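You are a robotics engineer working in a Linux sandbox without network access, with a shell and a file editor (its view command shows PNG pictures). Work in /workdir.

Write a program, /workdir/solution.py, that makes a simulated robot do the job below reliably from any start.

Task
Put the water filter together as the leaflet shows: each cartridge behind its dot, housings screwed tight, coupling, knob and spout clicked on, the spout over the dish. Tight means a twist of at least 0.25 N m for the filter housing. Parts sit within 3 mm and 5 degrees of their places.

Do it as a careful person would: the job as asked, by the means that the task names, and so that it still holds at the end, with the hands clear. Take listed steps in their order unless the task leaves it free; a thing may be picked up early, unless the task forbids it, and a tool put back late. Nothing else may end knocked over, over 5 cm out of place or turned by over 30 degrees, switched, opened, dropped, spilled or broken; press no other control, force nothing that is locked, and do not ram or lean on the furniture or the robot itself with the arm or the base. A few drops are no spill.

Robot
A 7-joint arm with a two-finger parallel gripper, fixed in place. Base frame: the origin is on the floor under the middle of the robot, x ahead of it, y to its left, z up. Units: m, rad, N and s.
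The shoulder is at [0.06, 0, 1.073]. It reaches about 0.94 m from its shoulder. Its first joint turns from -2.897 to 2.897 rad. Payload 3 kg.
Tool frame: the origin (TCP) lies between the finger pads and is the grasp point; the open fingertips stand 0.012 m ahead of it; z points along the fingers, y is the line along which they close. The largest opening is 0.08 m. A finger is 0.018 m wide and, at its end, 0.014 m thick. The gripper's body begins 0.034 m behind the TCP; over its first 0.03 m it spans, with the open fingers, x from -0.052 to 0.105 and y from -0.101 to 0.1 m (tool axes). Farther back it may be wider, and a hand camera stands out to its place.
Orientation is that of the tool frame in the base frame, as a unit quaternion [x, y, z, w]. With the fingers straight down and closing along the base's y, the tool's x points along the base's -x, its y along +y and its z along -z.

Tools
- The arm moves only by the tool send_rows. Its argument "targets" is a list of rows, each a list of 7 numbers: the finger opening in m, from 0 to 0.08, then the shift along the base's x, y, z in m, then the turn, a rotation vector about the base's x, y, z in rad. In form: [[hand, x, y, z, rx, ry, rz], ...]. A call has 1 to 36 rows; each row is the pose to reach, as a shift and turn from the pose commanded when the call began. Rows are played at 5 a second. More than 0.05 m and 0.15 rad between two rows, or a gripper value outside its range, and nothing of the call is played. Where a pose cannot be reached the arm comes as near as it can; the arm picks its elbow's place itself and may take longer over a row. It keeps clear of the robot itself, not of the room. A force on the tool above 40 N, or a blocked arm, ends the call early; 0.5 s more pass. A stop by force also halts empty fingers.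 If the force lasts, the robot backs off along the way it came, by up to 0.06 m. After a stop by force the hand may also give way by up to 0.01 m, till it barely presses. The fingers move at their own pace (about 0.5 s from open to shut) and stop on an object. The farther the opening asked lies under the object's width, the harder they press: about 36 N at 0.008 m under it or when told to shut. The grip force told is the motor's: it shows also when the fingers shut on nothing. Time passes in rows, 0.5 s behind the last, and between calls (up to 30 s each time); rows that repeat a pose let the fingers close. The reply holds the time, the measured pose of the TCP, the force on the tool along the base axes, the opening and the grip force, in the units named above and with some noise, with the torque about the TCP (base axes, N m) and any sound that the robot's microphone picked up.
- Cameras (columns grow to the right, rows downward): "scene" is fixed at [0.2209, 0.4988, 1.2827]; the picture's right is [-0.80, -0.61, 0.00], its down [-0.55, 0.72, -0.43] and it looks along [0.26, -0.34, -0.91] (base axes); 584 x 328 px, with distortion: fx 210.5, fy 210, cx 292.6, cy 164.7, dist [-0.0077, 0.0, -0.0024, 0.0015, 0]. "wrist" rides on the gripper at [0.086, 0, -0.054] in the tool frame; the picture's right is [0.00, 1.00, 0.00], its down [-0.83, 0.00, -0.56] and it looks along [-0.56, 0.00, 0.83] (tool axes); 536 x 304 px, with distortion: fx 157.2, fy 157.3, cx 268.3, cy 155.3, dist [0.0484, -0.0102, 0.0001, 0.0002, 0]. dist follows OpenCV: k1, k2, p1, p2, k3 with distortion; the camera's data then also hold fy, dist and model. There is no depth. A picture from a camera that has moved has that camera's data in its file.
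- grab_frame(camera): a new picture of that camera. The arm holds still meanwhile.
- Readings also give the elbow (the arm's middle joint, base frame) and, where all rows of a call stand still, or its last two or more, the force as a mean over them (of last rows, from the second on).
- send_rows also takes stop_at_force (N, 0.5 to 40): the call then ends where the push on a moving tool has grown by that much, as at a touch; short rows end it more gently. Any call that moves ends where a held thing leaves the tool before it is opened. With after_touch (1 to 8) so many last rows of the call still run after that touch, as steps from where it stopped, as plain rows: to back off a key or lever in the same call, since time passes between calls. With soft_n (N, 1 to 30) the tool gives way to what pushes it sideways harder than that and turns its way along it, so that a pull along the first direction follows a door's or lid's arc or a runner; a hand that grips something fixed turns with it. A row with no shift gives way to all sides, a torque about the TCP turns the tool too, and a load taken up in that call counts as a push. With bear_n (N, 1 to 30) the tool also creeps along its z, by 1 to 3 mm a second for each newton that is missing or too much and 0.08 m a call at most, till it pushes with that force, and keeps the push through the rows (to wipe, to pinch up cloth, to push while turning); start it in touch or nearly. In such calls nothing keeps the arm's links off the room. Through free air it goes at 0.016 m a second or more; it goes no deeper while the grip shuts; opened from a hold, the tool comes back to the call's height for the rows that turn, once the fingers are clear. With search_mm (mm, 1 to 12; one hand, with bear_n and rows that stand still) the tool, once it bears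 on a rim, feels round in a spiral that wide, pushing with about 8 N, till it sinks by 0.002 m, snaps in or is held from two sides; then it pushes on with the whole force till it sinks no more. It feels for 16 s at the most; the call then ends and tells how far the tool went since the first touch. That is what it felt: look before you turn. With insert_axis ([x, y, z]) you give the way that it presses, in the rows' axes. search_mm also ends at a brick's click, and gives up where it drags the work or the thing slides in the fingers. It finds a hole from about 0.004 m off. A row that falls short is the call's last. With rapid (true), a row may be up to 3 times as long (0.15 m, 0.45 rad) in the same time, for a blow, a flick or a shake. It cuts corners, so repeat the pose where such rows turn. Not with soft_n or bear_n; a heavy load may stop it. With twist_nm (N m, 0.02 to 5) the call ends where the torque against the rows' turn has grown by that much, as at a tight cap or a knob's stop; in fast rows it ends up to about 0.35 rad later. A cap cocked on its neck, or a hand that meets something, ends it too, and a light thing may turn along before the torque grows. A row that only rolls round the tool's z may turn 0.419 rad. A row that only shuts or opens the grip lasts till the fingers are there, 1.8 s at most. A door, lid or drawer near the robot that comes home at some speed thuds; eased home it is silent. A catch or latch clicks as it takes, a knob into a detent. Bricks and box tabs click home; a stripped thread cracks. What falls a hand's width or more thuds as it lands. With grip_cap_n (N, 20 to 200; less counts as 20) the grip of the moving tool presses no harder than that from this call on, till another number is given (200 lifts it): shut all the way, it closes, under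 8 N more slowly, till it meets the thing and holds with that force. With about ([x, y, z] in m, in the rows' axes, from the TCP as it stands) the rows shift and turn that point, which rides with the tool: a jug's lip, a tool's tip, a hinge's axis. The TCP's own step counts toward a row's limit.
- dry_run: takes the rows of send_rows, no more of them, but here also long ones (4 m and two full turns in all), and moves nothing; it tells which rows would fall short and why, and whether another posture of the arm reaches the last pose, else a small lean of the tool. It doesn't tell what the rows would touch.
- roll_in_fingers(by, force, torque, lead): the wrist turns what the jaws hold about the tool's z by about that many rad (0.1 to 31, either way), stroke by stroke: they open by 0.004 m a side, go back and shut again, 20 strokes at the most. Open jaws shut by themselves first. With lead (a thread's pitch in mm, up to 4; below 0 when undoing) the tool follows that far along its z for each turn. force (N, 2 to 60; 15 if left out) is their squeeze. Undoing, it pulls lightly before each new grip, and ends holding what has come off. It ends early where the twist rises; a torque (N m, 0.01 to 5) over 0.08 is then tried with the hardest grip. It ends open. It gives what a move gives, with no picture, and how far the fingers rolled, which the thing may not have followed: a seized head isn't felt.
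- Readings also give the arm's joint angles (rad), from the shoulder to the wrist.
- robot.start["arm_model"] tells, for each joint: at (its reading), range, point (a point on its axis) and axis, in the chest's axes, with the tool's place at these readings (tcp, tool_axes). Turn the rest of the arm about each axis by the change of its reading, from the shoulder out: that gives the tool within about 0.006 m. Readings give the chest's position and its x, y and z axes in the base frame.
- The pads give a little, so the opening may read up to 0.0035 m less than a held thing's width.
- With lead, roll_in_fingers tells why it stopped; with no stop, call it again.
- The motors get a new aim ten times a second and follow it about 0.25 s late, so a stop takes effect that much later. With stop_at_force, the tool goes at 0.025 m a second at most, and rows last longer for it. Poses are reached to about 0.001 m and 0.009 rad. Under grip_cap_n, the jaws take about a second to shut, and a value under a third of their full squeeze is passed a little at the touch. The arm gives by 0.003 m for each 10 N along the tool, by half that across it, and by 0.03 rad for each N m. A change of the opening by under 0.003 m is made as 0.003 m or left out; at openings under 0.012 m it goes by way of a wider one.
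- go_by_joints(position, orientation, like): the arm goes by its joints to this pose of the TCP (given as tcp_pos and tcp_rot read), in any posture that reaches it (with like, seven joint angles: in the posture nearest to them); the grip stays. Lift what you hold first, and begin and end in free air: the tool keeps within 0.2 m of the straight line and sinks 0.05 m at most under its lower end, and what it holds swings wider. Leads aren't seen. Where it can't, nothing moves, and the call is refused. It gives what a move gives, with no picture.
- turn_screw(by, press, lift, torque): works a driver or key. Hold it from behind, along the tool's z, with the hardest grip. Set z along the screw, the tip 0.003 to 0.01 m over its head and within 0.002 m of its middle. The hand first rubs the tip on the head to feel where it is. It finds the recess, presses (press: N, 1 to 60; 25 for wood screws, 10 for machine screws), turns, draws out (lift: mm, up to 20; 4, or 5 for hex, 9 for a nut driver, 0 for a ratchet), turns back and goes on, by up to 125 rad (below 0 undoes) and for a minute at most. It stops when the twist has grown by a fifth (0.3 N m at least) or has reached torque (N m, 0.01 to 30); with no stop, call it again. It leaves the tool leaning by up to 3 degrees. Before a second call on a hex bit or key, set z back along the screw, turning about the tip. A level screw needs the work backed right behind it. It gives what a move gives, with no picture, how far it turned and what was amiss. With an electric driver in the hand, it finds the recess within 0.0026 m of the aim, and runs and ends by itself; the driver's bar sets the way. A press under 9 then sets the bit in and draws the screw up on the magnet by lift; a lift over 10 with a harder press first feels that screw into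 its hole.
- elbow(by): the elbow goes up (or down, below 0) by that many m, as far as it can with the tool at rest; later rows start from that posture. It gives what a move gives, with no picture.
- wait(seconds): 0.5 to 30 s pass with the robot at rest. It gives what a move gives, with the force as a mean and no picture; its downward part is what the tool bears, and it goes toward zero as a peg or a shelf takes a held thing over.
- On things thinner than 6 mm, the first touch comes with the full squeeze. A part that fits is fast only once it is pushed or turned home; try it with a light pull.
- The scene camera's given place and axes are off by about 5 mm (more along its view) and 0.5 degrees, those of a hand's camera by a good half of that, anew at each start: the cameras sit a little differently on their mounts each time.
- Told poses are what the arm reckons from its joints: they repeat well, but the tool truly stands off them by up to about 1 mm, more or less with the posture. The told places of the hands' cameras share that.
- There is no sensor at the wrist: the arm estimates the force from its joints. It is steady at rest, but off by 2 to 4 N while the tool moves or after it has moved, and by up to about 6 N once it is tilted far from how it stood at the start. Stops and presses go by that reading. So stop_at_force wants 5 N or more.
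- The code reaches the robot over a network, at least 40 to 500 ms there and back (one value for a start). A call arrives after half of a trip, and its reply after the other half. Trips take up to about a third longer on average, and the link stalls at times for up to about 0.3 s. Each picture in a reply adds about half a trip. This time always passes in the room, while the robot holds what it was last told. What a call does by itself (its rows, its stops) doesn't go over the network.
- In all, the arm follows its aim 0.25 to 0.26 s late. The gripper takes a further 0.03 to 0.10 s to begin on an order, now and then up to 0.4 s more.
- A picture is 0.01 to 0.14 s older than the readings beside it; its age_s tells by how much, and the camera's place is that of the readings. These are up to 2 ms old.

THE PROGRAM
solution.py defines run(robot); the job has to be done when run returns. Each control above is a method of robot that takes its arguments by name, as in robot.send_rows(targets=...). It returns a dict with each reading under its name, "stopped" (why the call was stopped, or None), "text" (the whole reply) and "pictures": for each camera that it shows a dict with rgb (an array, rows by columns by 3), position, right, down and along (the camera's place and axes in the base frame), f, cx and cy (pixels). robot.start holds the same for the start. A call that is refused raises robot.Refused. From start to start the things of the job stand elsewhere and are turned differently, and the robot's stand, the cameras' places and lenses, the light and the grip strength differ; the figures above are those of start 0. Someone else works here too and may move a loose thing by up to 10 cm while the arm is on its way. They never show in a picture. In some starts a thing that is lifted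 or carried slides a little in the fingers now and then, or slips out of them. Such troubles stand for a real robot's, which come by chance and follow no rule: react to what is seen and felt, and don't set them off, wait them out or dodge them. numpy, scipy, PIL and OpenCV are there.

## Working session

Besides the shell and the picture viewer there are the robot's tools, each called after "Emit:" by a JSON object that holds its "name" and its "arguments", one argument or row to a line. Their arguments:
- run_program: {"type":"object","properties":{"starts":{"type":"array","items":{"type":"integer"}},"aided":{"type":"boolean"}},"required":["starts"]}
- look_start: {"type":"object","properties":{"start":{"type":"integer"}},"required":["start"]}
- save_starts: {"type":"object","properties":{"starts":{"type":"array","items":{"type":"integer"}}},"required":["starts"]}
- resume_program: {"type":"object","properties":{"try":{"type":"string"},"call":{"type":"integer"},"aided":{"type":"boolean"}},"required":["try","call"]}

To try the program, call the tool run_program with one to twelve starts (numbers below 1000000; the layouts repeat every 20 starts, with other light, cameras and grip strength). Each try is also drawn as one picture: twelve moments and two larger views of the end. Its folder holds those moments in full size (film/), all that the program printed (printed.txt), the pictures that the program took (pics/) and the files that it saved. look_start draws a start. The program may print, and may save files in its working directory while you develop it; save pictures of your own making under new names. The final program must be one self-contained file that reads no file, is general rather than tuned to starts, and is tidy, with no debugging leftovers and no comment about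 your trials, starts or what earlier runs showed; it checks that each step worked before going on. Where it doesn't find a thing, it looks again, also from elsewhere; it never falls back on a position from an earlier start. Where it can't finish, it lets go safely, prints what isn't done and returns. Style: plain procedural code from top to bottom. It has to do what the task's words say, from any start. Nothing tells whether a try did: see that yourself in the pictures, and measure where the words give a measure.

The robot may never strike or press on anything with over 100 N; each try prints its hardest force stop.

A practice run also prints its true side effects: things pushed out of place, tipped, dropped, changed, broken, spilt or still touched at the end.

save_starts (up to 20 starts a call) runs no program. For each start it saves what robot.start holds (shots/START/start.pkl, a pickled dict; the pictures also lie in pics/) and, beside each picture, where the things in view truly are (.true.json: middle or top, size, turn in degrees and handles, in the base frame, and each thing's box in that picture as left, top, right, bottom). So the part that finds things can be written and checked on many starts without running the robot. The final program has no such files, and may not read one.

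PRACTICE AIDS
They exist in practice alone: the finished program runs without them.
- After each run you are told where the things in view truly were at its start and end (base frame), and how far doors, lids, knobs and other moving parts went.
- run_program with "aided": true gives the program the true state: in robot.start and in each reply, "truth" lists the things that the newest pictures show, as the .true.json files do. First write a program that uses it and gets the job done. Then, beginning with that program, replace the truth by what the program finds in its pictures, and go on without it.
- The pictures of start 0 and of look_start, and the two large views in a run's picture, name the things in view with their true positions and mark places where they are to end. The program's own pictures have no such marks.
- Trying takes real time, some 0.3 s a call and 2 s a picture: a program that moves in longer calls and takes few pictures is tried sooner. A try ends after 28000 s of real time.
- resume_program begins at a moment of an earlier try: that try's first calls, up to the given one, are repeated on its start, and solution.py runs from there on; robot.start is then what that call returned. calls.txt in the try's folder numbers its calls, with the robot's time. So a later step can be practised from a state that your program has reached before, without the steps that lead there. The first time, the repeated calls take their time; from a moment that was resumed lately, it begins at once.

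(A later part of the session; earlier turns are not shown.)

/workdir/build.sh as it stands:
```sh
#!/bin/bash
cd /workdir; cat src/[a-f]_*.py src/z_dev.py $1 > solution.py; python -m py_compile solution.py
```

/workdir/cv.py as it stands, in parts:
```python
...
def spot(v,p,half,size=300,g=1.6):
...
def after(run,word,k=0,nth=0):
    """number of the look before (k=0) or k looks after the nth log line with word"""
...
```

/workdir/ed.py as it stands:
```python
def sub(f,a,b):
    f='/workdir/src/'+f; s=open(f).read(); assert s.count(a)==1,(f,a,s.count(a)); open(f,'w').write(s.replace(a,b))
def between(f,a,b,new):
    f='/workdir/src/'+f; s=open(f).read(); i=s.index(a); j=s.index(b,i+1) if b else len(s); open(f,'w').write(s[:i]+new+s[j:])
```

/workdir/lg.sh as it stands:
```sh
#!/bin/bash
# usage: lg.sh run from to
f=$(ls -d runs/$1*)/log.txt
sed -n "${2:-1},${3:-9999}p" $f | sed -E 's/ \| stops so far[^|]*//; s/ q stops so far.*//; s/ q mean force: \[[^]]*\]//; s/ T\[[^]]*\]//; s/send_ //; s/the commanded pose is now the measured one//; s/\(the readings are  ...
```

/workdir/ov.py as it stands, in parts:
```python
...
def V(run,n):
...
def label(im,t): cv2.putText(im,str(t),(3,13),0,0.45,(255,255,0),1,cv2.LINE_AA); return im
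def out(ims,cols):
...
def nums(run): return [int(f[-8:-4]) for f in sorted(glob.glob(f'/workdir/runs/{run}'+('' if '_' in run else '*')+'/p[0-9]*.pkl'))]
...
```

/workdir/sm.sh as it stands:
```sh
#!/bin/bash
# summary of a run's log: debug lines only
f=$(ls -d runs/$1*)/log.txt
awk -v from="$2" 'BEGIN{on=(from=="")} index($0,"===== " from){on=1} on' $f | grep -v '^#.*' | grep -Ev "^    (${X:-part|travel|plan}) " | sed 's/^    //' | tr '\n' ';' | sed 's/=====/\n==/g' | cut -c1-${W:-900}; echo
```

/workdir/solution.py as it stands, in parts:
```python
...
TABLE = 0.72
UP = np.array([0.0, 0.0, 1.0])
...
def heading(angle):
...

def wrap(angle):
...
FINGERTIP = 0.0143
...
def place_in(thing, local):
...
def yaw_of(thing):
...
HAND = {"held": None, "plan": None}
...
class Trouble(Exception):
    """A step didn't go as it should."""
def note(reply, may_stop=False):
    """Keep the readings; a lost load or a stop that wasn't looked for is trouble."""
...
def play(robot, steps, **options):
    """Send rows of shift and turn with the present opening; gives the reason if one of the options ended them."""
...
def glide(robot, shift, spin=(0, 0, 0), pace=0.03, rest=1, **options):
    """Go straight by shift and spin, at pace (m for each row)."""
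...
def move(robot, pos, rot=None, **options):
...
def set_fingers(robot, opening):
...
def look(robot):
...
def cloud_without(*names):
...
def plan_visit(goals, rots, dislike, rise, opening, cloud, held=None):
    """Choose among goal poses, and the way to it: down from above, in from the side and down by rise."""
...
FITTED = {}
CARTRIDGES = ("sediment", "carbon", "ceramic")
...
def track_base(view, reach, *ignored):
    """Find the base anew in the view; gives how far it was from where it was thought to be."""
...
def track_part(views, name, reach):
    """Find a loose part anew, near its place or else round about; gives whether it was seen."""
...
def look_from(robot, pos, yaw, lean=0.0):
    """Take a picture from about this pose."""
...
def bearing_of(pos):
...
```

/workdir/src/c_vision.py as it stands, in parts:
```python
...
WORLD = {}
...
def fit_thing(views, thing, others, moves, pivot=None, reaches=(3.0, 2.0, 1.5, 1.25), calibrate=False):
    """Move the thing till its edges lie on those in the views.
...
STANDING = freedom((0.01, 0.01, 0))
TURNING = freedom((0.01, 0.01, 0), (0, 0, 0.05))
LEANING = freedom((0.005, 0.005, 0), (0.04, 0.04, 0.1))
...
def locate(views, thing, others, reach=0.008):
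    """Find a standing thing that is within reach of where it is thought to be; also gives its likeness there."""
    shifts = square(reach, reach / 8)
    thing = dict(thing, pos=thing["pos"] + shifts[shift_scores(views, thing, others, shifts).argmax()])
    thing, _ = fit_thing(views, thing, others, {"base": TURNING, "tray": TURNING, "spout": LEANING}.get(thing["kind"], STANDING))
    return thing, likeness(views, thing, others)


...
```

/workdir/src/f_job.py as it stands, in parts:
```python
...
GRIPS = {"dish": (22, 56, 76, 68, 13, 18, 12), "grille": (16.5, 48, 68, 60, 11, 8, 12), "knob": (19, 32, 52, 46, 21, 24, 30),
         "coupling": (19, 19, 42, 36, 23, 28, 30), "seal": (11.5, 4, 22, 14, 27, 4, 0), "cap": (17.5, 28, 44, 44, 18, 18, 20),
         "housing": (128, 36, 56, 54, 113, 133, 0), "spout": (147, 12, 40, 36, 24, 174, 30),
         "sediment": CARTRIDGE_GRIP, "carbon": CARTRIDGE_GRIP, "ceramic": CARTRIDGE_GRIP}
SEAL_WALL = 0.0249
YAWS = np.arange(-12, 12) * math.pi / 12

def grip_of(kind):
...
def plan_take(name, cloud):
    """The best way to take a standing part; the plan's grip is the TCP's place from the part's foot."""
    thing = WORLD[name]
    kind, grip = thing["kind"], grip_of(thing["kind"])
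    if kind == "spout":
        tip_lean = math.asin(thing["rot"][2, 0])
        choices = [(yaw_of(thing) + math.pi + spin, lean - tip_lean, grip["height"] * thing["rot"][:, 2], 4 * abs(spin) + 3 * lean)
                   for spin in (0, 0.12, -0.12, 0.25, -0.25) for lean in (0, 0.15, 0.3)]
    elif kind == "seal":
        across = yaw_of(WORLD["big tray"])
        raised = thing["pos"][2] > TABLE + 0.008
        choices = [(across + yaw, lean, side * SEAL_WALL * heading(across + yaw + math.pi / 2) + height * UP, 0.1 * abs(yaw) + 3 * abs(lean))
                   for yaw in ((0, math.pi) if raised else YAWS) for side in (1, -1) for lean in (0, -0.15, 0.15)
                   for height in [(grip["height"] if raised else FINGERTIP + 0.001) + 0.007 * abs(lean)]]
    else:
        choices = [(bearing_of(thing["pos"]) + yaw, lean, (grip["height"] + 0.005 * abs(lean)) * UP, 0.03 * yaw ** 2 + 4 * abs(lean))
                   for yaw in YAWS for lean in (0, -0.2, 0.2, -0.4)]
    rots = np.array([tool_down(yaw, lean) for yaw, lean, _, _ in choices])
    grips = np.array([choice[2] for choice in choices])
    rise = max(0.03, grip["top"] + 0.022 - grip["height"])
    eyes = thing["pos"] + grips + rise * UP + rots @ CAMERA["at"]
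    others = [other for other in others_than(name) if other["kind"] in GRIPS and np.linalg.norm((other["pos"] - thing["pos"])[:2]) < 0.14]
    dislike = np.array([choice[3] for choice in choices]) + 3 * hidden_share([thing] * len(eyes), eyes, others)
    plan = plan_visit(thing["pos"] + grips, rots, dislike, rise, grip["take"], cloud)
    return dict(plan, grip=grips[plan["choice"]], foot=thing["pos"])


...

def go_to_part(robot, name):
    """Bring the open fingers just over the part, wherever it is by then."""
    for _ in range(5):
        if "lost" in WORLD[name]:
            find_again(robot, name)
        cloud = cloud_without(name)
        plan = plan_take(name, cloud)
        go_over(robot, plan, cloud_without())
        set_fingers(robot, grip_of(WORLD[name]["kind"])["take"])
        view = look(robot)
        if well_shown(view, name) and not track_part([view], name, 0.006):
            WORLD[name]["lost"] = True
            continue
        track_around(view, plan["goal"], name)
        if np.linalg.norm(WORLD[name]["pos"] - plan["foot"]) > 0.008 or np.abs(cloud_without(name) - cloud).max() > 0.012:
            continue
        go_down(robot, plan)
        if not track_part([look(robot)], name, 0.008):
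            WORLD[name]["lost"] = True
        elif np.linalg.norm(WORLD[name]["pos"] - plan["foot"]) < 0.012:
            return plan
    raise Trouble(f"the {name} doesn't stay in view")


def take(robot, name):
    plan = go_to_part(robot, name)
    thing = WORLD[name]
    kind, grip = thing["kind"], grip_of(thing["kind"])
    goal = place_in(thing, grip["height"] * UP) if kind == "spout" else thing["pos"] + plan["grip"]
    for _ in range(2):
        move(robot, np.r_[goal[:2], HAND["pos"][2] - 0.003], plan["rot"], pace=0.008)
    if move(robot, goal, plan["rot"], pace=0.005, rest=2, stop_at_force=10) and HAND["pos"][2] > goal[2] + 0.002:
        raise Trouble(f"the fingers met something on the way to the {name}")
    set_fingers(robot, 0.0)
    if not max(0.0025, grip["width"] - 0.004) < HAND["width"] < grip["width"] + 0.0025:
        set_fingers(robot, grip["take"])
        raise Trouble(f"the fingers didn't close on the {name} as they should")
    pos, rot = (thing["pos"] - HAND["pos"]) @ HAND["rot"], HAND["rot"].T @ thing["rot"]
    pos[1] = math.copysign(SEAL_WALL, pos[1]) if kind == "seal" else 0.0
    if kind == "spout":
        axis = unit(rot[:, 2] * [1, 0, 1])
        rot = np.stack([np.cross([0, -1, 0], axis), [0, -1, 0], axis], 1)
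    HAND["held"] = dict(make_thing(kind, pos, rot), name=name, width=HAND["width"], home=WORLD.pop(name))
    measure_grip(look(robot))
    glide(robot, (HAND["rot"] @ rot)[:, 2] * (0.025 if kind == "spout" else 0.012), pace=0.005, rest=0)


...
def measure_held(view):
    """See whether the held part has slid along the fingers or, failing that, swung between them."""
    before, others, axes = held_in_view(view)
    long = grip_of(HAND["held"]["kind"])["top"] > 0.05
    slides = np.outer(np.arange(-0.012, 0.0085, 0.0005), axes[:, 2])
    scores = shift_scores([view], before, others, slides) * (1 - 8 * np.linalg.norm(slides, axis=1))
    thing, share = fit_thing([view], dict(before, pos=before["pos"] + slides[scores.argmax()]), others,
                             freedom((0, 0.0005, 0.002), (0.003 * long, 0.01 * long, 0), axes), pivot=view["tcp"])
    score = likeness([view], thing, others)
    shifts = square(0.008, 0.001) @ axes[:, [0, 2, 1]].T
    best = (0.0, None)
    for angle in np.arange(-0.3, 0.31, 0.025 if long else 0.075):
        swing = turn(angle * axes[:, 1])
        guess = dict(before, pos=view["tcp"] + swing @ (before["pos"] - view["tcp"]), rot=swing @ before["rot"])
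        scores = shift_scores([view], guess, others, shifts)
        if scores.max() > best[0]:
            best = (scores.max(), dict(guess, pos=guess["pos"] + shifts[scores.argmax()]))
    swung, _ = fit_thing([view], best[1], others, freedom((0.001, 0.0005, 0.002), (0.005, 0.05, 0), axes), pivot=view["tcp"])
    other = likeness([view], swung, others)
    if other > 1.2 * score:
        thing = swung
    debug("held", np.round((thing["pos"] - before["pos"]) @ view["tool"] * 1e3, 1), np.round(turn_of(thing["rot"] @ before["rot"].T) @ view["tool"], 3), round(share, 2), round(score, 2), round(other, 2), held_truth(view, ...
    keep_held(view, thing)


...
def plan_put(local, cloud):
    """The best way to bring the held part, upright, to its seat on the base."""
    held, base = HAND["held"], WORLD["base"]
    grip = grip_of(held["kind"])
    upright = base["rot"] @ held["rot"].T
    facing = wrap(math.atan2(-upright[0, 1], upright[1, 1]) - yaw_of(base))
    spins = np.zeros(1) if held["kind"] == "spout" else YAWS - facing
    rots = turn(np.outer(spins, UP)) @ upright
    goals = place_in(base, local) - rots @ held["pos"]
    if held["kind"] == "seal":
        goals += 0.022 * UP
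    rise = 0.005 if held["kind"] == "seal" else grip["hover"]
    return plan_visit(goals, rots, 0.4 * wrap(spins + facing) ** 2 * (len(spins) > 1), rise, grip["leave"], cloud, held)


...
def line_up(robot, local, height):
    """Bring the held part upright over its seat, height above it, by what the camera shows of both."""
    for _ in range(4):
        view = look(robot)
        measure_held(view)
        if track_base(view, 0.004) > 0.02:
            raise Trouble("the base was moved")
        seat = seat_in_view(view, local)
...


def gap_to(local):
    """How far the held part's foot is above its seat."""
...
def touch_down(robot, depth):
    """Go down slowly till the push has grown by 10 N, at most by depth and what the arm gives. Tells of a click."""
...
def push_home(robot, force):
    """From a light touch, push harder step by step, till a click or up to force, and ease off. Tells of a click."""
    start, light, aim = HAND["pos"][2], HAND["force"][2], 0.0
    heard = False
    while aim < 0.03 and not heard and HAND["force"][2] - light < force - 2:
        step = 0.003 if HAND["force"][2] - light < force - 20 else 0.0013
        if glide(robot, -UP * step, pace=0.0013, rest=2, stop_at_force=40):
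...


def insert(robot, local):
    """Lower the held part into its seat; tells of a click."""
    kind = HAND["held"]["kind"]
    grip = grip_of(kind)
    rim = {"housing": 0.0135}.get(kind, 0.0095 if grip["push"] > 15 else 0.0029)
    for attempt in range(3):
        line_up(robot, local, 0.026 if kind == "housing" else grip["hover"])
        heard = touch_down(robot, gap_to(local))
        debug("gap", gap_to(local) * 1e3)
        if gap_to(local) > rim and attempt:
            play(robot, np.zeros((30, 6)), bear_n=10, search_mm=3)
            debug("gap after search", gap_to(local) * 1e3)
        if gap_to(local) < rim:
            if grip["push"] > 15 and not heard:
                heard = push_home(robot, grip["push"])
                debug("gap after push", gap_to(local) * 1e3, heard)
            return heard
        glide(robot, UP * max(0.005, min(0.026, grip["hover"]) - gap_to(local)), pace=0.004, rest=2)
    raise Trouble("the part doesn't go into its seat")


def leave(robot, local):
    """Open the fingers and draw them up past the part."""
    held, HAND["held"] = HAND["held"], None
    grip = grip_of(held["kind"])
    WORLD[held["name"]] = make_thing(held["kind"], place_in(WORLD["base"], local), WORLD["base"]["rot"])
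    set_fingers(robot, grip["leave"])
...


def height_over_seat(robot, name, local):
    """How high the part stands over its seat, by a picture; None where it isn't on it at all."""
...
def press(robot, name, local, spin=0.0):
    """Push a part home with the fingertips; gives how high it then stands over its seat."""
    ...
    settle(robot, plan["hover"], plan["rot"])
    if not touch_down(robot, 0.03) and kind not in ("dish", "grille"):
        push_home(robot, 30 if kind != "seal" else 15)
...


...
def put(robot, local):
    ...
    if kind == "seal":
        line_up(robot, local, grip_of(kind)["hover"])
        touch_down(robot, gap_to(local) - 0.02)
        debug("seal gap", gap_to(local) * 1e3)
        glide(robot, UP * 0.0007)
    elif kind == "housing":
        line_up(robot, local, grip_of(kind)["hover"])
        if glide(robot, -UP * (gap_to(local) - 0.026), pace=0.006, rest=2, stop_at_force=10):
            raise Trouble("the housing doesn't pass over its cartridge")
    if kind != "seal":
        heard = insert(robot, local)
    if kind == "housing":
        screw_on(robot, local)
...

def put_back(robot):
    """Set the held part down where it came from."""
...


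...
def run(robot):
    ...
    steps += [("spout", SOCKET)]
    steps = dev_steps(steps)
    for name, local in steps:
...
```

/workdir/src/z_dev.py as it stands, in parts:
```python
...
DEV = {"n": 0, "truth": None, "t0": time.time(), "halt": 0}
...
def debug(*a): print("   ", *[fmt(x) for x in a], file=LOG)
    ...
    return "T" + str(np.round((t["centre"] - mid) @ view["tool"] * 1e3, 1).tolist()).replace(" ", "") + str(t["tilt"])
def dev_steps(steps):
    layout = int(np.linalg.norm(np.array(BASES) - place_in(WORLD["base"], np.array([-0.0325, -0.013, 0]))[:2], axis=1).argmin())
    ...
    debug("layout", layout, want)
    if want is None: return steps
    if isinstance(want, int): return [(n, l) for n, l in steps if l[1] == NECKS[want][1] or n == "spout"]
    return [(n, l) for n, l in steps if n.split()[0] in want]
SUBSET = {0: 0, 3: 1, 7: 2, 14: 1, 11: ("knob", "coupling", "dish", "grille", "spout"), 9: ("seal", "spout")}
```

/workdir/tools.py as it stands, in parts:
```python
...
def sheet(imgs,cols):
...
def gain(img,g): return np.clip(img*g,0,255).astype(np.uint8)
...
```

View /workdir/v/a.png

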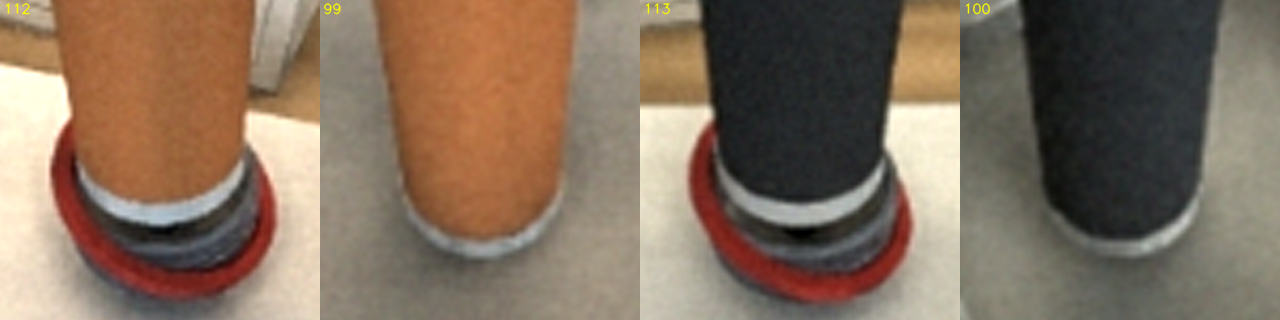

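```bash
cd /workdir; cp -r src src_026
cat > t.py <<'E'
from ed import *
f='f_job.py'
sub(f,'"seal": (11.5, 4, 22, 14, 27, 4, 0)','"seal": (13.3, 53.8, 68, 62, 22, 4, 12)')
sub(f,'SEAL_WALL = 0.0249\n','')
between(f,'    elif kind == "seal":\n        across','    else:\n        choices = [(bearing_of','''    elif kind == "seal":
        raised = thing["pos"][2] > TABLE + 0.008
        choices = [(yaw_of(WORLD["big tray"]) + yaw, lean, (height + 0.009 * abs(lean)) * UP, 0.1 * abs(yaw) + 6 * abs(lean) + 300 * (height - grip["height"]))
                   for yaw in YAWS for lean in (0, -0.15, 0.15)
                   for height in [grip["height"] if raised and abs(math.sin(2 * yaw)) < 0.1 else FINGERTIP + 0.0005]]
''')
sub(f,'''    set_fingers(robot, 0.0)
    if not max(0.0025, grip["width"] - 0.004) < HAND["width"] < grip["width"] + 0.0025:''','''    if kind == "seal":
        seal_probe(robot)
    set_fingers(robot, DEV["close"] if kind == "seal" else 0.0)
    if kind != "seal" and not grip["width"] - 0.004 < HAND["width"] < grip["width"] + 0.0025:''')
sub(f,'pos[1] = math.copysign(SEAL_WALL, pos[1]) if kind == "seal" else 0.0','pos[1] = 0.0')
sub(f,'''    if held["kind"] == "seal":
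        goals += 0.022 * UP
    rise = 0.005 if held["kind"] == "seal" else grip["hover"]
    return plan_visit(goals, rots, 0.4 * wrap(spins + facing) ** 2 * (len(spins) > 1), rise, grip["leave"], cloud, held)''','''    return plan_visit(goals, rots, 0.4 * wrap(spins + facing) ** 2 * (len(spins) > 1), grip["hover"], grip["leave"], cloud, held)''')
between(f,'    heard = False\n    if kind == "seal":\n        line_up','        line_up(robot, local, grip_of(kind)["hover"])\n        if glide','    if kind == "housing":\n')
sub(f,'''    if kind != "seal":
        heard = insert(robot, local)
''','''    heard = insert(robot, local)
''')
# seal: no swung fit for now
sub(f,'    if other > 1.2 * score:','    if other > 1.2 * score and HAND["held"]["kind"] != "seal":')
# spout side view
sub(f,'''        cloud = cloud_without(name)
        plan = plan_take(name, cloud)
''','''        beside = [look_beside(robot, name)] if WORLD[name]["kind"] == "spout" else []
        cloud = cloud_without(name)
        plan = plan_take(name, cloud)
''')
sub(f,'not track_part([view], name, 0.006)','not track_part([view] + beside, name, 0.006)')
sub(f,'if not track_part([look(robot)], name, 0.008):','if not track_part([look(robot)] + beside, name, 0.008):')
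sub(f,'def go_to_part(robot, name):','''def look_beside(robot, name):
    """Look at the spout across its bend, for only that shows how it leans."""
    thing = WORLD[name]
    yaw = min((yaw_of(thing) + side * 1.4 for side in (1, -1)), key=lambda yaw: abs(wrap(yaw - bearing_of(thing["pos"]))))
    view = look_from(robot, place_in(thing, np.array([-0.04, 0, 0.25])) - 0.06 * heading(yaw), yaw)
    track_part([view], name, 0.012)
    return view


def go_to_part(robot, name):''')
sub('c_vision.py','''    thing, _ = fit_thing(views, thing, others, {"base": TURNING, "tray": TURNING, "spout": LEANING}.get(thing["kind"], STANDING))''',
'''    moves = {"base": TURNING, "tray": TURNING, "spout": LEANING if len(views) > 1 else TURNING}.get(thing["kind"], STANDING)
    thing, _ = fit_thing(views, thing, others, moves)''')
# insert
between(f,'def insert(robot, local):','def leave(','''def insert(robot, local):
    """Lower the held part into its seat; tells of a click."""
    kind = HAND["held"]["kind"]
    grip = grip_of(kind)
    rim = {"housing": 0.0135}.get(kind, 0.0095 if grip["push"] > 15 else 0.0029)
    for attempt in range(3):
        line_up(robot, local, 0.026 if kind == "housing" else grip["hover"])
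        heard = touch_down(robot, gap_to(local))
        debug("gap", gap_to(local) * 1e3)
        if gap_to(local) > rim and attempt and kind not in CARTRIDGES + ("seal",):
            play(robot, np.zeros((30, 6)), bear_n=10, search_mm=3)
            debug("gap after search", gap_to(local) * 1e3)
        if rim < gap_to(local) < 0.015 and kind in CARTRIDGES:
            push_home(robot, 20)
            debug("gap after pushing on", gap_to(local) * 1e3)
        if gap_to(local) < rim:
            if grip["push"] > 15 and not heard:
                heard = push_home(robot, grip["push"])
                debug("gap after push", gap_to(local) * 1e3, heard)
            if heard or kind != "spout":
                return heard
        glide(robot, UP * max(0.005, min(0.026, grip["hover"]) - gap_to(local)), pace=0.004, rest=2)
    raise Trouble("the part doesn't go into its seat")


''')
sub(f,'''    for _ in range(4):
        note(robot.roll''','''    nominal = place_in(WORLD["base"], local + grip_of("housing")["height"] * UP)
    for call in range(4):
        if call:
            track_base(look(robot), 0.004, held["name"])
            nominal = place_in(WORLD["base"], local + grip_of("housing")["height"] * UP)
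            move(robot, np.r_[nominal[:2], min(HAND["pos"][2], nominal[2] + 0.006)], pace=0.003, rest=2)
        note(robot.roll''')
between(f,'    for attempt in range(3):\n        height = height_over_seat','def put_back','''    if kind in ("housing", "spout"):
        height_over_seat(robot, name, local)
        if kind == "spout" or press(robot, name, local) < 0.002:
            FITTED[name] = local
            return
        raise Trouble(f"the {name} doesn't sit in its place")
    for attempt in range(3):
        height = height_over_seat(robot, name, local)
        if height is None:
            break
        if height < 0.0018 and (heard or attempt or kind not in ("knob", "coupling")):
            FITTED[name] = local
            return
        if attempt == 2:
            break
        press(robot, name, local, attempt * math.pi / 2)
    FITTED[name] = local
    debug("NOT SEATED", name)


''')
sub(f,'kind not in ("dish", "grille"):','kind not in ("dish", "grille", "housing"):')
sub(f,'    steps = dev_steps(steps)','    steps = dev_steps(steps, robot)')
z='z_dev.py'
sub(z,'def dev_steps(steps):','''def seal_probe(robot):
    if DEV.pop("probe", 0):
        for w in (0.054, 0.053, 0.052, 0.050, 0.046, 0.0):
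            set_fingers(robot, 0.062); set_fingers(robot, w); play(robot, np.zeros((3, 6)))
            debug("PROBE", w, HAND["width"], [l for l in HAND["text"].split("\\n") if "gripper_force" in l]); look(robot)
        set_fingers(robot, 0.062); look(robot)
def look_up(robot):
    for yaw, lean in ((0.0, 0.9), (-0.5, 1.1), (0.6, 1.1)):
        look_from(robot, np.array([0.45, 0.05, 1.02]), yaw, lean)
def dev_steps(steps, robot):''')
sub(z,'''    if want is None: return steps''','''    DEV["close"] = {9: 0.052, 3: 0.053, 7: 0.0505, 14: 0.052, 0: 0.048}.get(layout, 0.052); DEV["probe"] = layout == 9
    if layout == 11: look_up(robot)
    if want is None: return steps''')
between(z,'SUBSET = {',None,'SUBSET = {0: 0, 3: 1, 7: 2, 14: 1, 11: ("spout",), 9: ("seal", "spout")}\n')
E
python t.py && ./build.sh && grep -n "fingertips stand\|def look_from" solution.py
```

```text
988:def look_from(robot, pos, yaw, lean=0.0):
```

Emit:
{"name": "run_program", "arguments": {
  "starts": [9,11,3,7,0],
  "aided": true
}}

```text
start 9: the program ran to its end; ended at 252 s after 182 calls; force stops 0; side effects: none; picture: runs/027_start9/film.png
truly, at the start (base frame, m): water filter base middle [0.579, 0.298, 0.744], turned -102.0 degrees; housing seal middle [0.4, 0.7, 0.734], turned 0.0 degrees; sediment cartridge middle [0.48, 0.535, 0.775], turned 0.0 degrees; cartridge cap middle [0.401, 0.047, 0.733], turned -5.0 degrees; housing seal middle [0.4, 0.615, 0.734], turned 0.0 degrees; carbon cartridge middle [0.48, 0.695, 0.775], turned 0.0 degrees; cartridge cap middle [0.395, -0.023, 0.733], turned -5.0 degrees; housing seal middle [0.4, 0.53, 0.734], turned 0.0 degrees; ceramic cartridge middle [0.48, 0.615, 0.775], turned 0.0 degrees; cartridge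 cap middle [0.39, -0.093, 0.733], turned -5.0 degrees; drip dish middle [0.476, 0.031, 0.733], turned -5.0 degrees; drip grille middle [0.466, -0.089, 0.736], turned -5.0 degrees; filter housing middle [0.56, 0.7, 0.79], turned 0.0 degrees; filter housing middle [0.56, 0.615, 0.79], turned 0.0 degrees; filter housing middle [0.56, 0.53, 0.79], turned 0.0 degrees; inlet coupling middle [0.555, 0.04, 0.738], turned -5.0 degrees
truly, at the end (base frame, m): water filter base middle [0.579, 0.298, 0.744], turned -102.0 degrees; housing seal middle [0.403, 0.7, 0.734], turned -11.0 degrees; sediment cartridge middle [0.48, 0.535, 0.775], turned 0.0 degrees; cartridge cap middle [0.401, 0.047, 0.733], turned -5.0 degrees; housing seal middle [0.4, 0.616, 0.734], turned 0.0 degrees; carbon cartridge middle [0.48, 0.695, 0.775], turned 0.0 degrees; cartridge cap middle [0.395, -0.023, 0.733], turned -5.0 degrees; housing seal middle [0.4, 0.531, 0.734], turned 0.0 degrees; ceramic cartridge middle [0.48, 0.615, 0.775], turned 0.0 degrees; cartridge cap middle [0.39, -0.093, 0.733], turned -5.0 degrees; drip dish middle [0.476, 0.031, 0.733], turned -5.0 degrees; drip grille middle [0.466, -0.089, 0.736], turned -5.0 degrees; filter housing middle [0.56, 0.7, 0.79], turned 0.0 degrees; filter housing middle [0.56, 0.615, 0.79], turned 0.0 degrees; filter housing middle [0.56, 0.53, 0.79], turned 0.0 degrees; inlet coupling middle [0.555, 0.04, 0.738], turned -5.0 degrees
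The water filter is put together.

start 11: the program ran to its end; ended at 157 s after 86 calls; force stops 0; side effects: none; picture: runs/027_start11/film.png
truly, at the start (base frame, m): water filter base middle [0.436, 0.255, 0.744], turned -94.0 degrees; housing seal middle [0.249, 0.664, 0.734], turned 3.0 degrees; sediment cartridge middle [0.339, 0.504, 0.775], turned 3.0 degrees; cartridge cap middle [0.232, -0.012, 0.733], turned 2.0 degrees; housing seal middle [0.254, 0.579, 0.734], turned 3.0 degrees; carbon cartridge middle [0.329, 0.664, 0.775], turned 3.0 degrees; cartridge cap middle [0.234, -0.082, 0.733], turned 2.0 degrees; housing seal middle [0.259, 0.494, 0.734], turned 3.0 degrees; ceramic cartridge middle [0.334, 0.584, 0.775], turned 3.0 degrees; cartridge cap middle [0.237, -0.152, 0.733], turned 2.0 degrees; drip dish middle [0.309, -0.02, 0.733], turned 2.0 degrees; drip grille middle [0.312, -0.14, 0.736], turned 2.0 degrees; filter housing middle [0.408, 0.673, 0.79], turned 3.0 degrees; filter housing middle [0.414, 0.589, 0.79], turned 3.0 degrees; filter housing middle [0.419, 0.504, 0.79], turned 3.0 degrees; inlet coupling middle [0.386, -0.002, 0.738], turned 2.0 degrees
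truly, at the end (base frame, m): water filter base middle [0.436, 0.255, 0.744], turned -94.0 degrees; housing seal middle [0.249, 0.664, 0.734], turned 3.0 degrees; sediment cartridge middle [0.339, 0.504, 0.775], turned 3.0 degrees; cartridge cap middle [0.232, -0.012, 0.733], turned 2.0 degrees; housing seal middle [0.254, 0.579, 0.734], turned 3.0 degrees; carbon cartridge middle [0.329, 0.664, 0.775], turned 3.0 degrees; cartridge cap middle [0.234, -0.082, 0.733], turned 2.0 degrees; housing seal middle [0.259, 0.494, 0.734], turned 3.0 degrees; ceramic cartridge middle [0.334, 0.584, 0.775], turned 3.0 degrees; cartridge cap middle [0.236, -0.152, 0.733], turned 2.0 degrees; drip dish middle [0.308, -0.02, 0.733], turned 2.0 degrees; drip grille middle [0.312, -0.14, 0.736], turned 2.0 degrees; filter housing middle [0.408, 0.673, 0.79], turned 3.0 degrees; filter housing middle [0.414, 0.589, 0.79], turned 3.0 degrees; filter housing middle [0.419, 0.504, 0.79], turned 3.0 degrees; inlet coupling middle [0.386, -0.002, 0.738], turned 2.0 degrees
The water filter is put together.

start 3: the program ran to its end; ended at 428 s after 253 calls; force stops 0; side effects: none; picture: runs/027_start3/film.png
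truly, at the start (base frame, m): water filter base middle [0.396, 0.464, 0.744], turned -40.0 degrees; housing seal middle [0.0, 0.636, 0.734], turned 45.0 degrees; sediment cartridge middle [0.173, 0.576, 0.775], turned 45.0 degrees; cartridge cap middle [0.485, 0.14, 0.733], turned 47.0 degrees; housing seal middle [0.06, 0.576, 0.734], turned 45.0 degrees; carbon cartridge middle [0.06, 0.689, 0.775], turned 45.0 degrees; cartridge cap middle [0.535, 0.092, 0.733], turned 47.0 degrees; housing seal middle [0.12, 0.516, 0.734], turned 45.0 degrees; ceramic cartridge middle [0.117, 0.633, 0.775], turned 45.0 degrees; cartridge cap middle [0.586, 0.044, 0.733], turned 47.0 degrees; drip dish middle [0.544, 0.188, 0.733], turned 47.0 degrees; drip grille middle [0.631, 0.106, 0.736], turned 47.0 degrees; filter housing middle [0.113, 0.75, 0.79], turned 45.0 degrees; filter housing middle [0.173, 0.689, 0.79], turned 45.0 degrees; filter housing middle [0.233, 0.629, 0.79], turned 45.0 degrees; inlet coupling middle [0.587, 0.255, 0.738], turned 47.0 degrees
truly, at the end (base frame, m): water filter base middle [0.396, 0.464, 0.744], turned -40.0 degrees; housing seal middle [0.0, 0.636, 0.734], turned 45.0 degrees; sediment cartridge middle [0.173, 0.576, 0.775], turned 45.0 degrees; cartridge cap middle [0.485, 0.14, 0.733], turned 47.0 degrees; housing seal middle [0.06, 0.577, 0.734], turned 45.0 degrees; carbon cartridge middle [0.409, 0.496, 0.802], turned 82.0 degrees; cartridge cap middle [0.412, 0.494, 0.852], turned 56.0 degrees; housing seal middle [0.12, 0.516, 0.734], turned 45.0 degrees; ceramic cartridge middle [0.117, 0.633, 0.775], turned 45.0 degrees; cartridge cap middle [0.586, 0.044, 0.733], turned 47.0 degrees; drip dish middle [0.544, 0.188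, 0.733], turned 47.0 degrees; drip grille middle [0.631, 0.106, 0.736], turned 47.0 degrees; filter housing middle [0.113, 0.75, 0.79], turned 45.0 degrees; filter housing middle [0.407, 0.497, 0.82], turned -163.0 degrees; filter housing middle [0.233, 0.629, 0.79], turned 45.0 degrees; inlet coupling middle [0.587, 0.255, 0.738], turned 47.0 degrees
housing 2: the housing 2 slipped out of the fingers
The water filter is put together.

start 7: the program ran to its end; ended at 391 s after 219 calls; force stops 0; side effects: none; picture: runs/027_start7/film.png
truly, at the start (base frame, m): water filter base middle [0.404, 0.243, 0.744], turned -94.0 degrees; housing seal middle [0.247, 0.666, 0.734], turned -1.0 degrees; sediment cartridge middle [0.324, 0.5, 0.775], turned -1.0 degrees; cartridge cap middle [0.242, -0.033, 0.733], turned 6.0 degrees; housing seal middle [0.246, 0.581, 0.734], turned -1.0 degrees; carbon cartridge middle [0.327, 0.66, 0.775], turned -1.0 degrees; cartridge cap middle [0.25, -0.103, 0.733], turned 6.0 degrees; housing seal middle [0.244, 0.496, 0.734], turned -1.0 degrees; ceramic cartridge middle [0.326, 0.58, 0.775], turned -1.0 degrees; cartridge cap middle [0.258, -0.172, 0.733], turned 6.0 degrees; drip dish middle [0.319, -0.035, 0.733], turned 6.0 degrees; drip grille middle [0.332, -0.154, 0.736], turned 6.0 degrees; filter housing middle [0.407, 0.664, 0.79], turned -1.0 degrees; filter housing middle [0.405, 0.579, 0.79], turned -1.0 degrees; filter housing middle [0.404, 0.494, 0.79], turned -1.0 degrees; inlet coupling middle [0.395, -0.011, 0.738], turned 6.0 degrees
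truly, at the end (base frame, m): water filter base middle [0.404, 0.242, 0.744], turned -94.0 degrees; housing seal middle [0.247, 0.666, 0.734], turned -1.0 degrees; sediment cartridge middle [0.324, 0.5, 0.775], turned -1.0 degrees; cartridge cap middle [0.242, -0.033, 0.733], turned 6.0 degrees; housing seal middle [0.246, 0.581, 0.734], turned -1.0 degrees; carbon cartridge middle [0.327, 0.66, 0.775], turned -1.0 degrees; cartridge cap middle [0.25, -0.103, 0.733], turned 6.0 degrees; housing seal middle [0.244, 0.496, 0.734], turned -1.0 degrees; ceramic cartridge middle [0.433, 0.175, 0.801], turned 5.0 degrees; cartridge cap middle [0.433, 0.175, 0.851], turned -17.0 degrees; drip dish middle [0.319, -0.035, 0.733], turned 6.0 degrees; drip grille middle [0.332, -0.154, 0.736], turned 6.0 degrees; filter housing middle [0.407, 0.664, 0.79], turned -1.0 degrees; filter housing middle [0.405, 0.579, 0.79], turned -1.0 degrees; filter housing middle [0.432, 0.173, 0.82], turned 120.0 degrees; inlet coupling middle [0.395, -0.011, 0.738], turned 6.0 degrees
The water filter is put together.

start 0: the program ran to its end; ended at 465 s after 219 calls; force stops 0; side effects: none; picture: runs/027_start0/film.png
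truly, at the start (base frame, m): water filter base middle [0.464, 0.142, 0.744], turned -86.0 degrees; housing seal middle [0.297, 0.552, 0.734], turned -2.0 degrees; sediment cartridge middle [0.371, 0.384, 0.775], turned -2.0 degrees; cartridge cap middle [0.318, -0.104, 0.733], turned -5.0 degrees; housing seal middle [0.294, 0.467, 0.734], turned -2.0 degrees; carbon cartridge middle [0.376, 0.544, 0.775], turned -2.0 degrees; cartridge cap middle [0.312, -0.174, 0.733], turned -5.0 degrees; housing seal middle [0.291, 0.382, 0.734], turned -2.0 degrees; ceramic cartridge middle [0.374, 0.464, 0.775], turned -2.0 degrees; cartridge cap middle [0.306, -0.243, 0.733], turned -5.0 degrees; drip dish middle [0.392, -0.12, 0.733], turned -5.0 degrees; drip grille middle [0.382, -0.24, 0.736], turned -5.0 degrees; filter housing middle [0.457, 0.546, 0.79], turned -2.0 degrees; filter housing middle [0.453, 0.461, 0.79], turned -2.0 degrees; filter housing middle [0.45, 0.376, 0.79], turned -2.0 degrees; inlet coupling middle [0.471, -0.112, 0.738], turned -5.0 degrees
truly, at the end (base frame, m): water filter base middle [0.464, 0.142, 0.744], turned -86.0 degrees; housing seal middle [0.297, 0.553, 0.734], turned -2.0 degrees; sediment cartridge middle [0.489, 0.237, 0.801], turned -18.0 degrees; cartridge cap middle [0.49, 0.237, 0.851], turned 21.0 degrees; housing seal middle [0.294, 0.467, 0.734], turned -2.0 degrees; carbon cartridge middle [0.376, 0.544, 0.775], turned -2.0 degrees; cartridge cap middle [0.311, -0.174, 0.733], turned -5.0 degrees; housing seal middle [0.291, 0.382, 0.734], turned -2.0 degrees; ceramic cartridge middle [0.374, 0.464, 0.775], turned -2.0 degrees; cartridge cap middle [0.305, -0.243, 0.733], turned -5.0 degrees; drip dish middle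 [0.392, -0.121, 0.733], turned -5.0 degrees; drip grille middle [0.382, -0.24, 0.736], turned -5.0 degrees; filter housing middle [0.49, 0.237, 0.82], turned 128.0 degrees; filter housing middle [0.453, 0.461, 0.79], turned -2.0 degrees; filter housing middle [0.45, 0.376, 0.79], turned -2.0 degrees; inlet coupling middle [0.471, -0.112, 0.738], turned -5.0 degrees
The water filter is put together.
```

```bash
cd /workdir; X='part|travel|plan|base' ./sm.sh 027_start9 seal | cut -c1-1200; for r in 3 7 0; do echo S$r; X='part|travel|plan|base|held|grip' W=700 ./sm.sh 027_start$r seal; done;  X='travel|plan|base' ./sm.sh 027_start11 spout
cat > t.py <<'E'
from cv import *
ims=[]
run='027_start11'
ns=nums(run); n=after(run,'layout',0,0); i=ns.index(n)
for m in ns[i+1:i+4]:
    v,d=V(run,m); ims.append(label(gain(np.ascontiguousarray(v['rgb'][::-1,::-1]),1.3),m))
run='027_start9'
ns=nums(run); n=after(run,'PROBE',1,0); i=ns.index(n); row=[]
for m in ns[i:i+8]:
    v,d=V(run,m); row.append(label(spot(v,v['tcp']-0.012*UP,0.04,268)[58:210],m))
ims.append(sheet(row[:4],2)); ims.append(sheet(row[4:],2))
out(ims,2)
E
python t.py
```

```text
== seal 1;PROBE 0.054 0.0541 ['gripper_force: 0.0'];PROBE 0.053 0.053 ['gripper_force: 0.2'];PROBE 0.052 0.052 ['gripper_force: 0.4'];PROBE 0.05 0.0502 ['gripper_force: 0.1'];PROBE 0.046 0.0458 ['gripper_force: 1.2'];PROBE 0 0.0234 ['gripper_force: 41.6'];grip [1.5, -0.1, -0.2] [-0.0, -0.0, 0.0] 0.3 0.29 T[-3.8,0.3,0.4]0;held [-0.8, -0.1, -5.5] [-0.0, -0.0, 0.0] 0.28 0.16 0.23 T[300.3,29.9,165.7]0;held [1.7, 0.0, 11.7] [0.0, -0.0, -0.0] 0.19 0.24 0.27 T[274.5,25.0,-6.9]0;miss [0.6, -1.3, -15.5] [-0.0, 0.001, 0.0];held [1.7, 0.1, 11.7] [0.0, -0.0, 0.0] 0.3 0.16 0.21 T[274.5,26.3,-12.6]0;miss [0.5, 0.1, -9.9] [-0.0, 0.001, 0.0];gap -6.289;over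 seat seal 1 [0.0, 0.0, 7.3] 0.34 0.1;NOT SEATED seal 1;
== seal 2;grip [-0.1, 0.2, -0.0] [-0.0, 0.0, 0.0] 0.53 0.41 T[1.5,0.9,-0.0]0;held [-0.0, -0.1, 3.9] [-0.0, -0.0, 0.0] 0.3 0.18 0.24 T[255.7,176.7,201.5]0;held [-0.0, -0.1, 10.1] [0.0, 0.0, 0.0] 0.41 0.18 0.17 T[257.6,176.6,25.4]0;miss [-0.3, 0.1, -7.4] [-0.001, 0.005, 0.0];gap -6.21;over seat seal 2 [-0.0, -0.0, 8.7] 0.33 0.09;NOT SEATED seal 2;
== seal 3;grip [-0.3, -0.1, -0.0] [0.0, 0.0, 0.0] 0.56 0.42 T[1.4,1.3,0.2]0;held [-0.0, 0.1, 12.5] [0.0, -0.0, -0.0] 0.21 0.13 0.19 T[255.2,257.6,191.9]0;held [-0.0, 0.1, 2.9] [0.0, -0.0, -0.0] 0.31 0.21 0.18 T[258.4,256.9,25.1]0;miss [-0.2, 0.1, -7.2] [-0.001, 0.004, 0.0];gap -6.115;over seat seal 3 [0.0, -0.0, 8.8] 0.32 0.1;NOT SEATED seal 3;
== spout;grip [-1.2, -0.1, 0.0] [0.001, 0.006, -0.0] 0.69 0.35 ;held [-0.7, -0.3, -0.0] [0.001, -0.005, -0.0] 0.75 0.34 0.36 ;held [-0.3, -0.2, 0.5] [0.001, -0.002, -0.0] 0.83 0.42 0.44 ;miss [-0.5, -0.8, -23.1] [-0.003, -0.002, 0.004];gap 1.057;gap after push -0.06431 True;over seat spout [-0.0, 0.0, 3.2] 0.55 0.51;

S3

== seal 2;miss [0.4, 0.0, -7.4] [0.001, 0.001, -0.0];gap -5.795;over seat seal 2 [-0.0, 0.0, 7.7] 0.38 0.08;NOT SEATED seal 2;
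== carbon;SEARCHED housing 1 [89.4, 50.4, -4.0] 0.32;miss [0.2, -1.4, -22.5] [-0.007, 0.006, 0.0];miss [-0.4, 0.2, -22.6] [0.0, 0.001, -0.0];gap 12.55;gap after pushing on -0.1523;over seat carbon [-0.1, 0.2, 0.5] 0.73 0.56;
== cap 2;bearer [0.3, 0.7, -0.0];miss [1.3, 0.2, -18.5] [-0.0, 0.002, 0.0];bearer [0.3, 0.6, -0.0];miss [-0.6, 0.3, -18.1] [-0.001, 0.001, 0.0];gap -0.1951;gap after push 0.004929 False;over seat cap 2 [0.0, -0.0, 1.5] 0.14 0.22;NOT SEATED cap 2;
== housing 2;TROUBLE the housing 2 slipped out of the fingers;
== housing 2;miss [0.9, -0.2, -112.0] [0.003, -0.002, 0.0];miss [-0.6, -1.2, -26.5] [-0.005, 0.004, 0.0];miss [-0.1, -0.8, -26.4] [-0.011, -0.003, 0.0];gap 7.605;screwed [1.1876, -0.3837, -0.4945];twist 0.04 stopped in row 3: the torque grew by the amount asked; the commanded pose is now the measured one;over seat housing 2 [0.2, -0.0, 0.1] 0.7 0.43;pressed housing 2 -1.6;
== spout;miss [0.8, 1.1, -23.3] [-0.003, 0.002, 0.003];miss [0.1, 0.0, -23.8] [-0.004, 0.002, 0.005];gap 0.6237;gap after push -0.4732 True;over seat spout [0.1, -0.1, 0.9] 0.71 0.56;

S7

== seal 3;miss [0.3, -0.4, -10.6] [-0.001, -0.0, 0.0];gap -5.753;over seat seal 3 [0.0, -0.0, 7.1] 0.42 0.08;NOT SEATED seal 3;
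== ceramic;miss [0.4, -0.5, -22.5] [-0.001, 0.001, 0.0];gap 13.21;gap after pushing on -0.2865;over seat ceramic [-0.1, 0.6, 0.6] 0.65 0.46;
== cap 3;SEARCHED spout [-1.5, -0.5, 0.0] 0.34;bearer [0.3, 1.5, -0.0];miss [0.7, 1.5, -17.7] [0.0, 0.004, -0.0];bearer [0.4, 1.3, -0.0];miss [-0.2, -0.5, -17.4] [0.0, 0.003, -0.0];gap -0.3915;gap after push -0.0915 False;over seat cap 3 [0.0, 0.1, 1.2] 0.25 0.43;
== housing 1;miss [0.3, -0.1, -112.7] [0.001, -0.001, 0.0];miss [-0.9, 0.2, -26.1] [0.001, -0.002, 0.0];gap 7.301;screwed [0.7135, -0.4493, -0.0958];twist 0.03 stopped in row 3: the torque grew by the amount asked; the commanded pose is now the measured one;over seat housing 1 [-0.0, -0.1, -1.1] 0.48 0.4;pressed housing 1 -1.3;
== spout;SEARCHED cap 1 [-2.3, 1.3, 0.0] 0.33;miss [1.1, 0.4, -21.3] [0.005, 0.004, -0.004];gap -0.4065;gap after push -1.511 True;over seat spout [-0.0, -0.0, 5.1] 0.64 0.5;

S0

== seal 1;miss [0.9, -0.1, -8.8] [0.001, 0.002, -0.0];gap -6.309;over seat seal 1 [-0.0, 0.0, 7.7] 0.46 0.09;NOT SEATED seal 1;
== sediment;miss [5.7, 2.2, -19.6] [0.05, -0.148, 0.0];miss [-1.1, 0.2, -27.9] [-0.001, 0.013, 0.0];gap 4.626;gap after pushing on 4.313;miss [-0.3, 0.4, -19.0] [0.002, 0.006, -0.0];gap 1.224;over seat sediment [0.2, -0.5, 0.7] 0.64 0.48;
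== cap 1;bearer [0.8, -0.7, -0.0];miss [0.4, 0.1, -17.3] [-0.001, 0.006, 0.0];gap 0.7779;gap after push 0.4779 False;over seat cap 1 [0.0, -0.2, -0.3] 0.96 0.69;
== housing 3;miss [0.1, -0.7, -113.0] [-0.0, -0.006, 0.0];miss [-0.1, -0.3, -25.8] [-0.005, -0.001, 0.0];gap 7.968;screwed [2.3002, -1.9941, 0.2836];twist 0.03 stopped in row 3: the torque grew by the amount asked; the commanded pose is now the measured one;over seat housing 3 [0.4, 0.1, 0.2] 0.7 0.57;pressed housing 3 -1;
== spout;miss [-2.0, 1.3, -26.0] [0.011, -0.001, -0.01];miss [-0.4, 0.2, -22.8] [0.001, 0.002, -0.003];gap 2.03;gap after push 0.7186 True;over seat spout [0.0, -0.4, 4.0] 0.56 0.54;


== spout;part spout [-1.1, -0.5] 0.51;part spout [0.4, 0.0] 0.54;part dish [-0.5, -0.0] 0.57;part grille [-1.6, 0.0] 0.39;part knob [0.1, 0.3] 0.63;part coupling [-1.6, 0.5] 0.71;part cap 1 [-1.1, 0.6] 0.7;part cap 3 [-1.3, 0.3] 0.56;part spout [0.1, 0.1] 0.56;grip [-1.4, 0.2, 0.2] [0.001, -0.002, -0.0] 0.65 0.32 ;held [-0.0, -0.5, -1.3] [0.002, 0.001, -0.0] 0.7 0.35 0.36 ;part dish [-0.5, 0.1] 0.62;part coupling [-0.7, -0.4] 0.67;held [0.2, 0.0, -0.8] [0.001, 0.002, -0.0] 0.73 0.37 0.38 ;miss [-0.8, -1.3, -25.3] [0.001, 0.002, 0.002];held [-0.1, -0.1, 1.0] [0.001, -0.002, -0.0] 0.77 0.38 0.4 ;miss [0.4, -0.1, -22.4] [-0.0, 0.001, 0.005];gap 2.052;gap after push 0.9518 True;over seat spout [-0.0, -0.0, -0.8] 0.64 0.56;
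```

View /workdir/v/a.png

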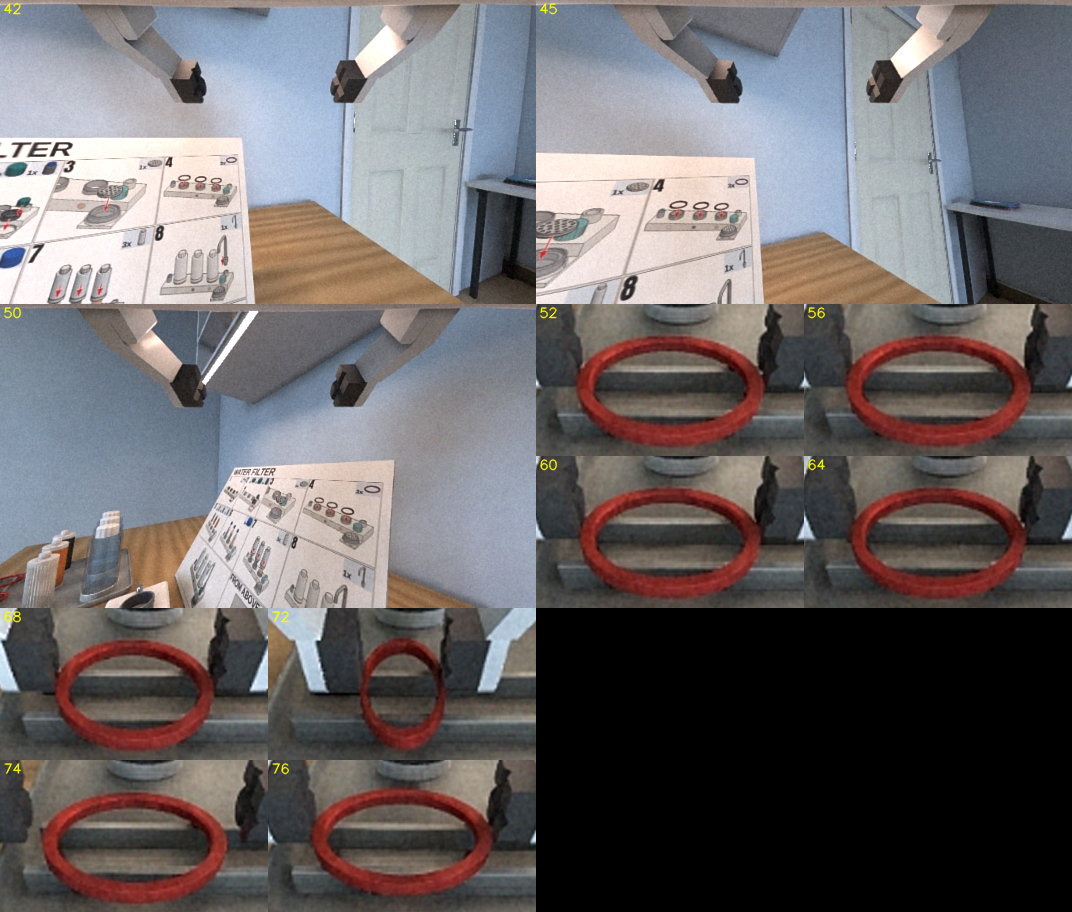

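```bash
cd /workdir
cat > t.py <<'E'
from cv import *
ims=[]
for m in (42,45,50):
    v,d=V('027_start11',m); im=gain(up(np.ascontiguousarray(v['rgb'][::-1,::-1][:110,130:400]),3),1.6)
    for x in range(0,270,20): cv2.putText(im,str(x+130),(x*3,325),0,0.35,(255,255,0),1); cv2.line(im,(x*3,310),(x*3,330),(255,255,0),1)
    for y in range(0,110,20): cv2.putText(im,str(y),(0,y*3+10),0,0.35,(255,255,0),1); cv2.line(im,(0,y*3),(15,y*3),(255,255,0),1)
    ims.append(im)
out(ims,1)
E
python t.py; X='part|travel|plan|base' W=900 ./sm.sh 027_start0 sediment | sed -n 2p; f=runs/027_start3/log.txt; a=$(grep -n 'slipped' $f | head -1 | cut -d: -f1); W=200 ./lg.sh 027_start3 $((a-8)) $((a+12))
```

```text
== sediment;grip [-0.7, 0.3, 0.2] [-0.0, 0.0, 0.0] 0.55 0.24 T[1.8,-1.1,-0.3]1;held [0.3, 0.2, -1.3] [-0.0, 0.007, 0.0] 0.57 0.26 0.27 T[1.3,-1.4,1.3]1;held [6.4, -0.3, 2.5] [0.001, 0.151, -0.0] 0.52 0.29 0.37 T[3.0,-0.9,-3.7]1;miss [5.7, 2.2, -19.6] [0.05, -0.148, 0.0];held [-2.6, -0.0, -5.2] [0.0, -0.008, -0.0] 0.56 0.3 0.32 T[5.2,-1.5,1.1]9;miss [-1.1, 0.2, -27.9] [-0.001, 0.013, 0.0];gap 4.626;gap after pushing on 4.313;held [0.5, -0.3, 3.0] [0.001, -0.008, -0.0] 0.54 0.31 0.34 T[4.5,-1.0,-1.7]6;miss [-0.3, 0.4, -19.0] [0.002, 0.006, -0.0];gap 1.224;over seat sediment [0.2, -0.5, 0.7] 0.64 0.48;
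#159  t225 p[0.1723, 0.688, 0.8756] F[0.7, 1.3, 1.0] w0.0558 q 
#160 {'stop_at_force': 10} t227 p[0.1718, 0.6883, 0.8525] F[1.5, -1.5, 1.6] w0.0558
#161  t229 p[0.1717, 0.6883, 0.8526] F[1.5, -1.4, 1.5] w0.035
    grip [-0.2, -0.9, 0.0] [0.0, -0.0, -0.0] 0.56 0.311
#163  t230 p[0.1723, 0.6883, 0.8636] F[2.5, 0.6, -0.9] w0.035 q 
    plan 0 [0.0, 0.0, 0.0] [1.0, 0.4, 0.0, 2.0, -0.0, 0.7, 0.1]
#164  t232 p[0.1723, 0.6886, 0.8823] F[0.7, -0.1, 0.4] w0.0 q stopped in row 3: the held thing left the tool; 
    TROUBLE the housing 2 slipped out of the fingers
    ===== housing 2
    plan 0 [0.0, 0.0, 0.0] [1.4, 0.6, 0.0, 1.3, -0.0, 1.4, 0.0]
#166  t234 p[0.1713, 0.6881, 0.9492] F[1.2, -2.2, 0.2] w0.0 q 
    travel 0 1
#167 go_by  t235 p[0.1738, 0.689, 1.0002] F[0.6, 1.0, 0.6] w0.0 q[1.4, 0.6, -0.0, 1.3, 0.0, 1.4, -0.0] 
#168  t236 p[0.1723, 0.6887, 0.9996] F[-0.7, 1.1, -0.5] w0.0 q 
    part housing 2 [-2.4, 0.3] 0.49
    plan 0 [0.0, 0.0, 0.0] [1.4, 0.7, 0.0, 1.6, -0.0, 0.8, 0.0]
    travel 0 1
#170 go_by  t238 p[0.1706, 0.6888, 0.9498] F[1.1, 0.3, 1.3] w0.0 q[1.4, 0.6, -0.0, 1.6, 0.0, 1.0, 0.0] 
```

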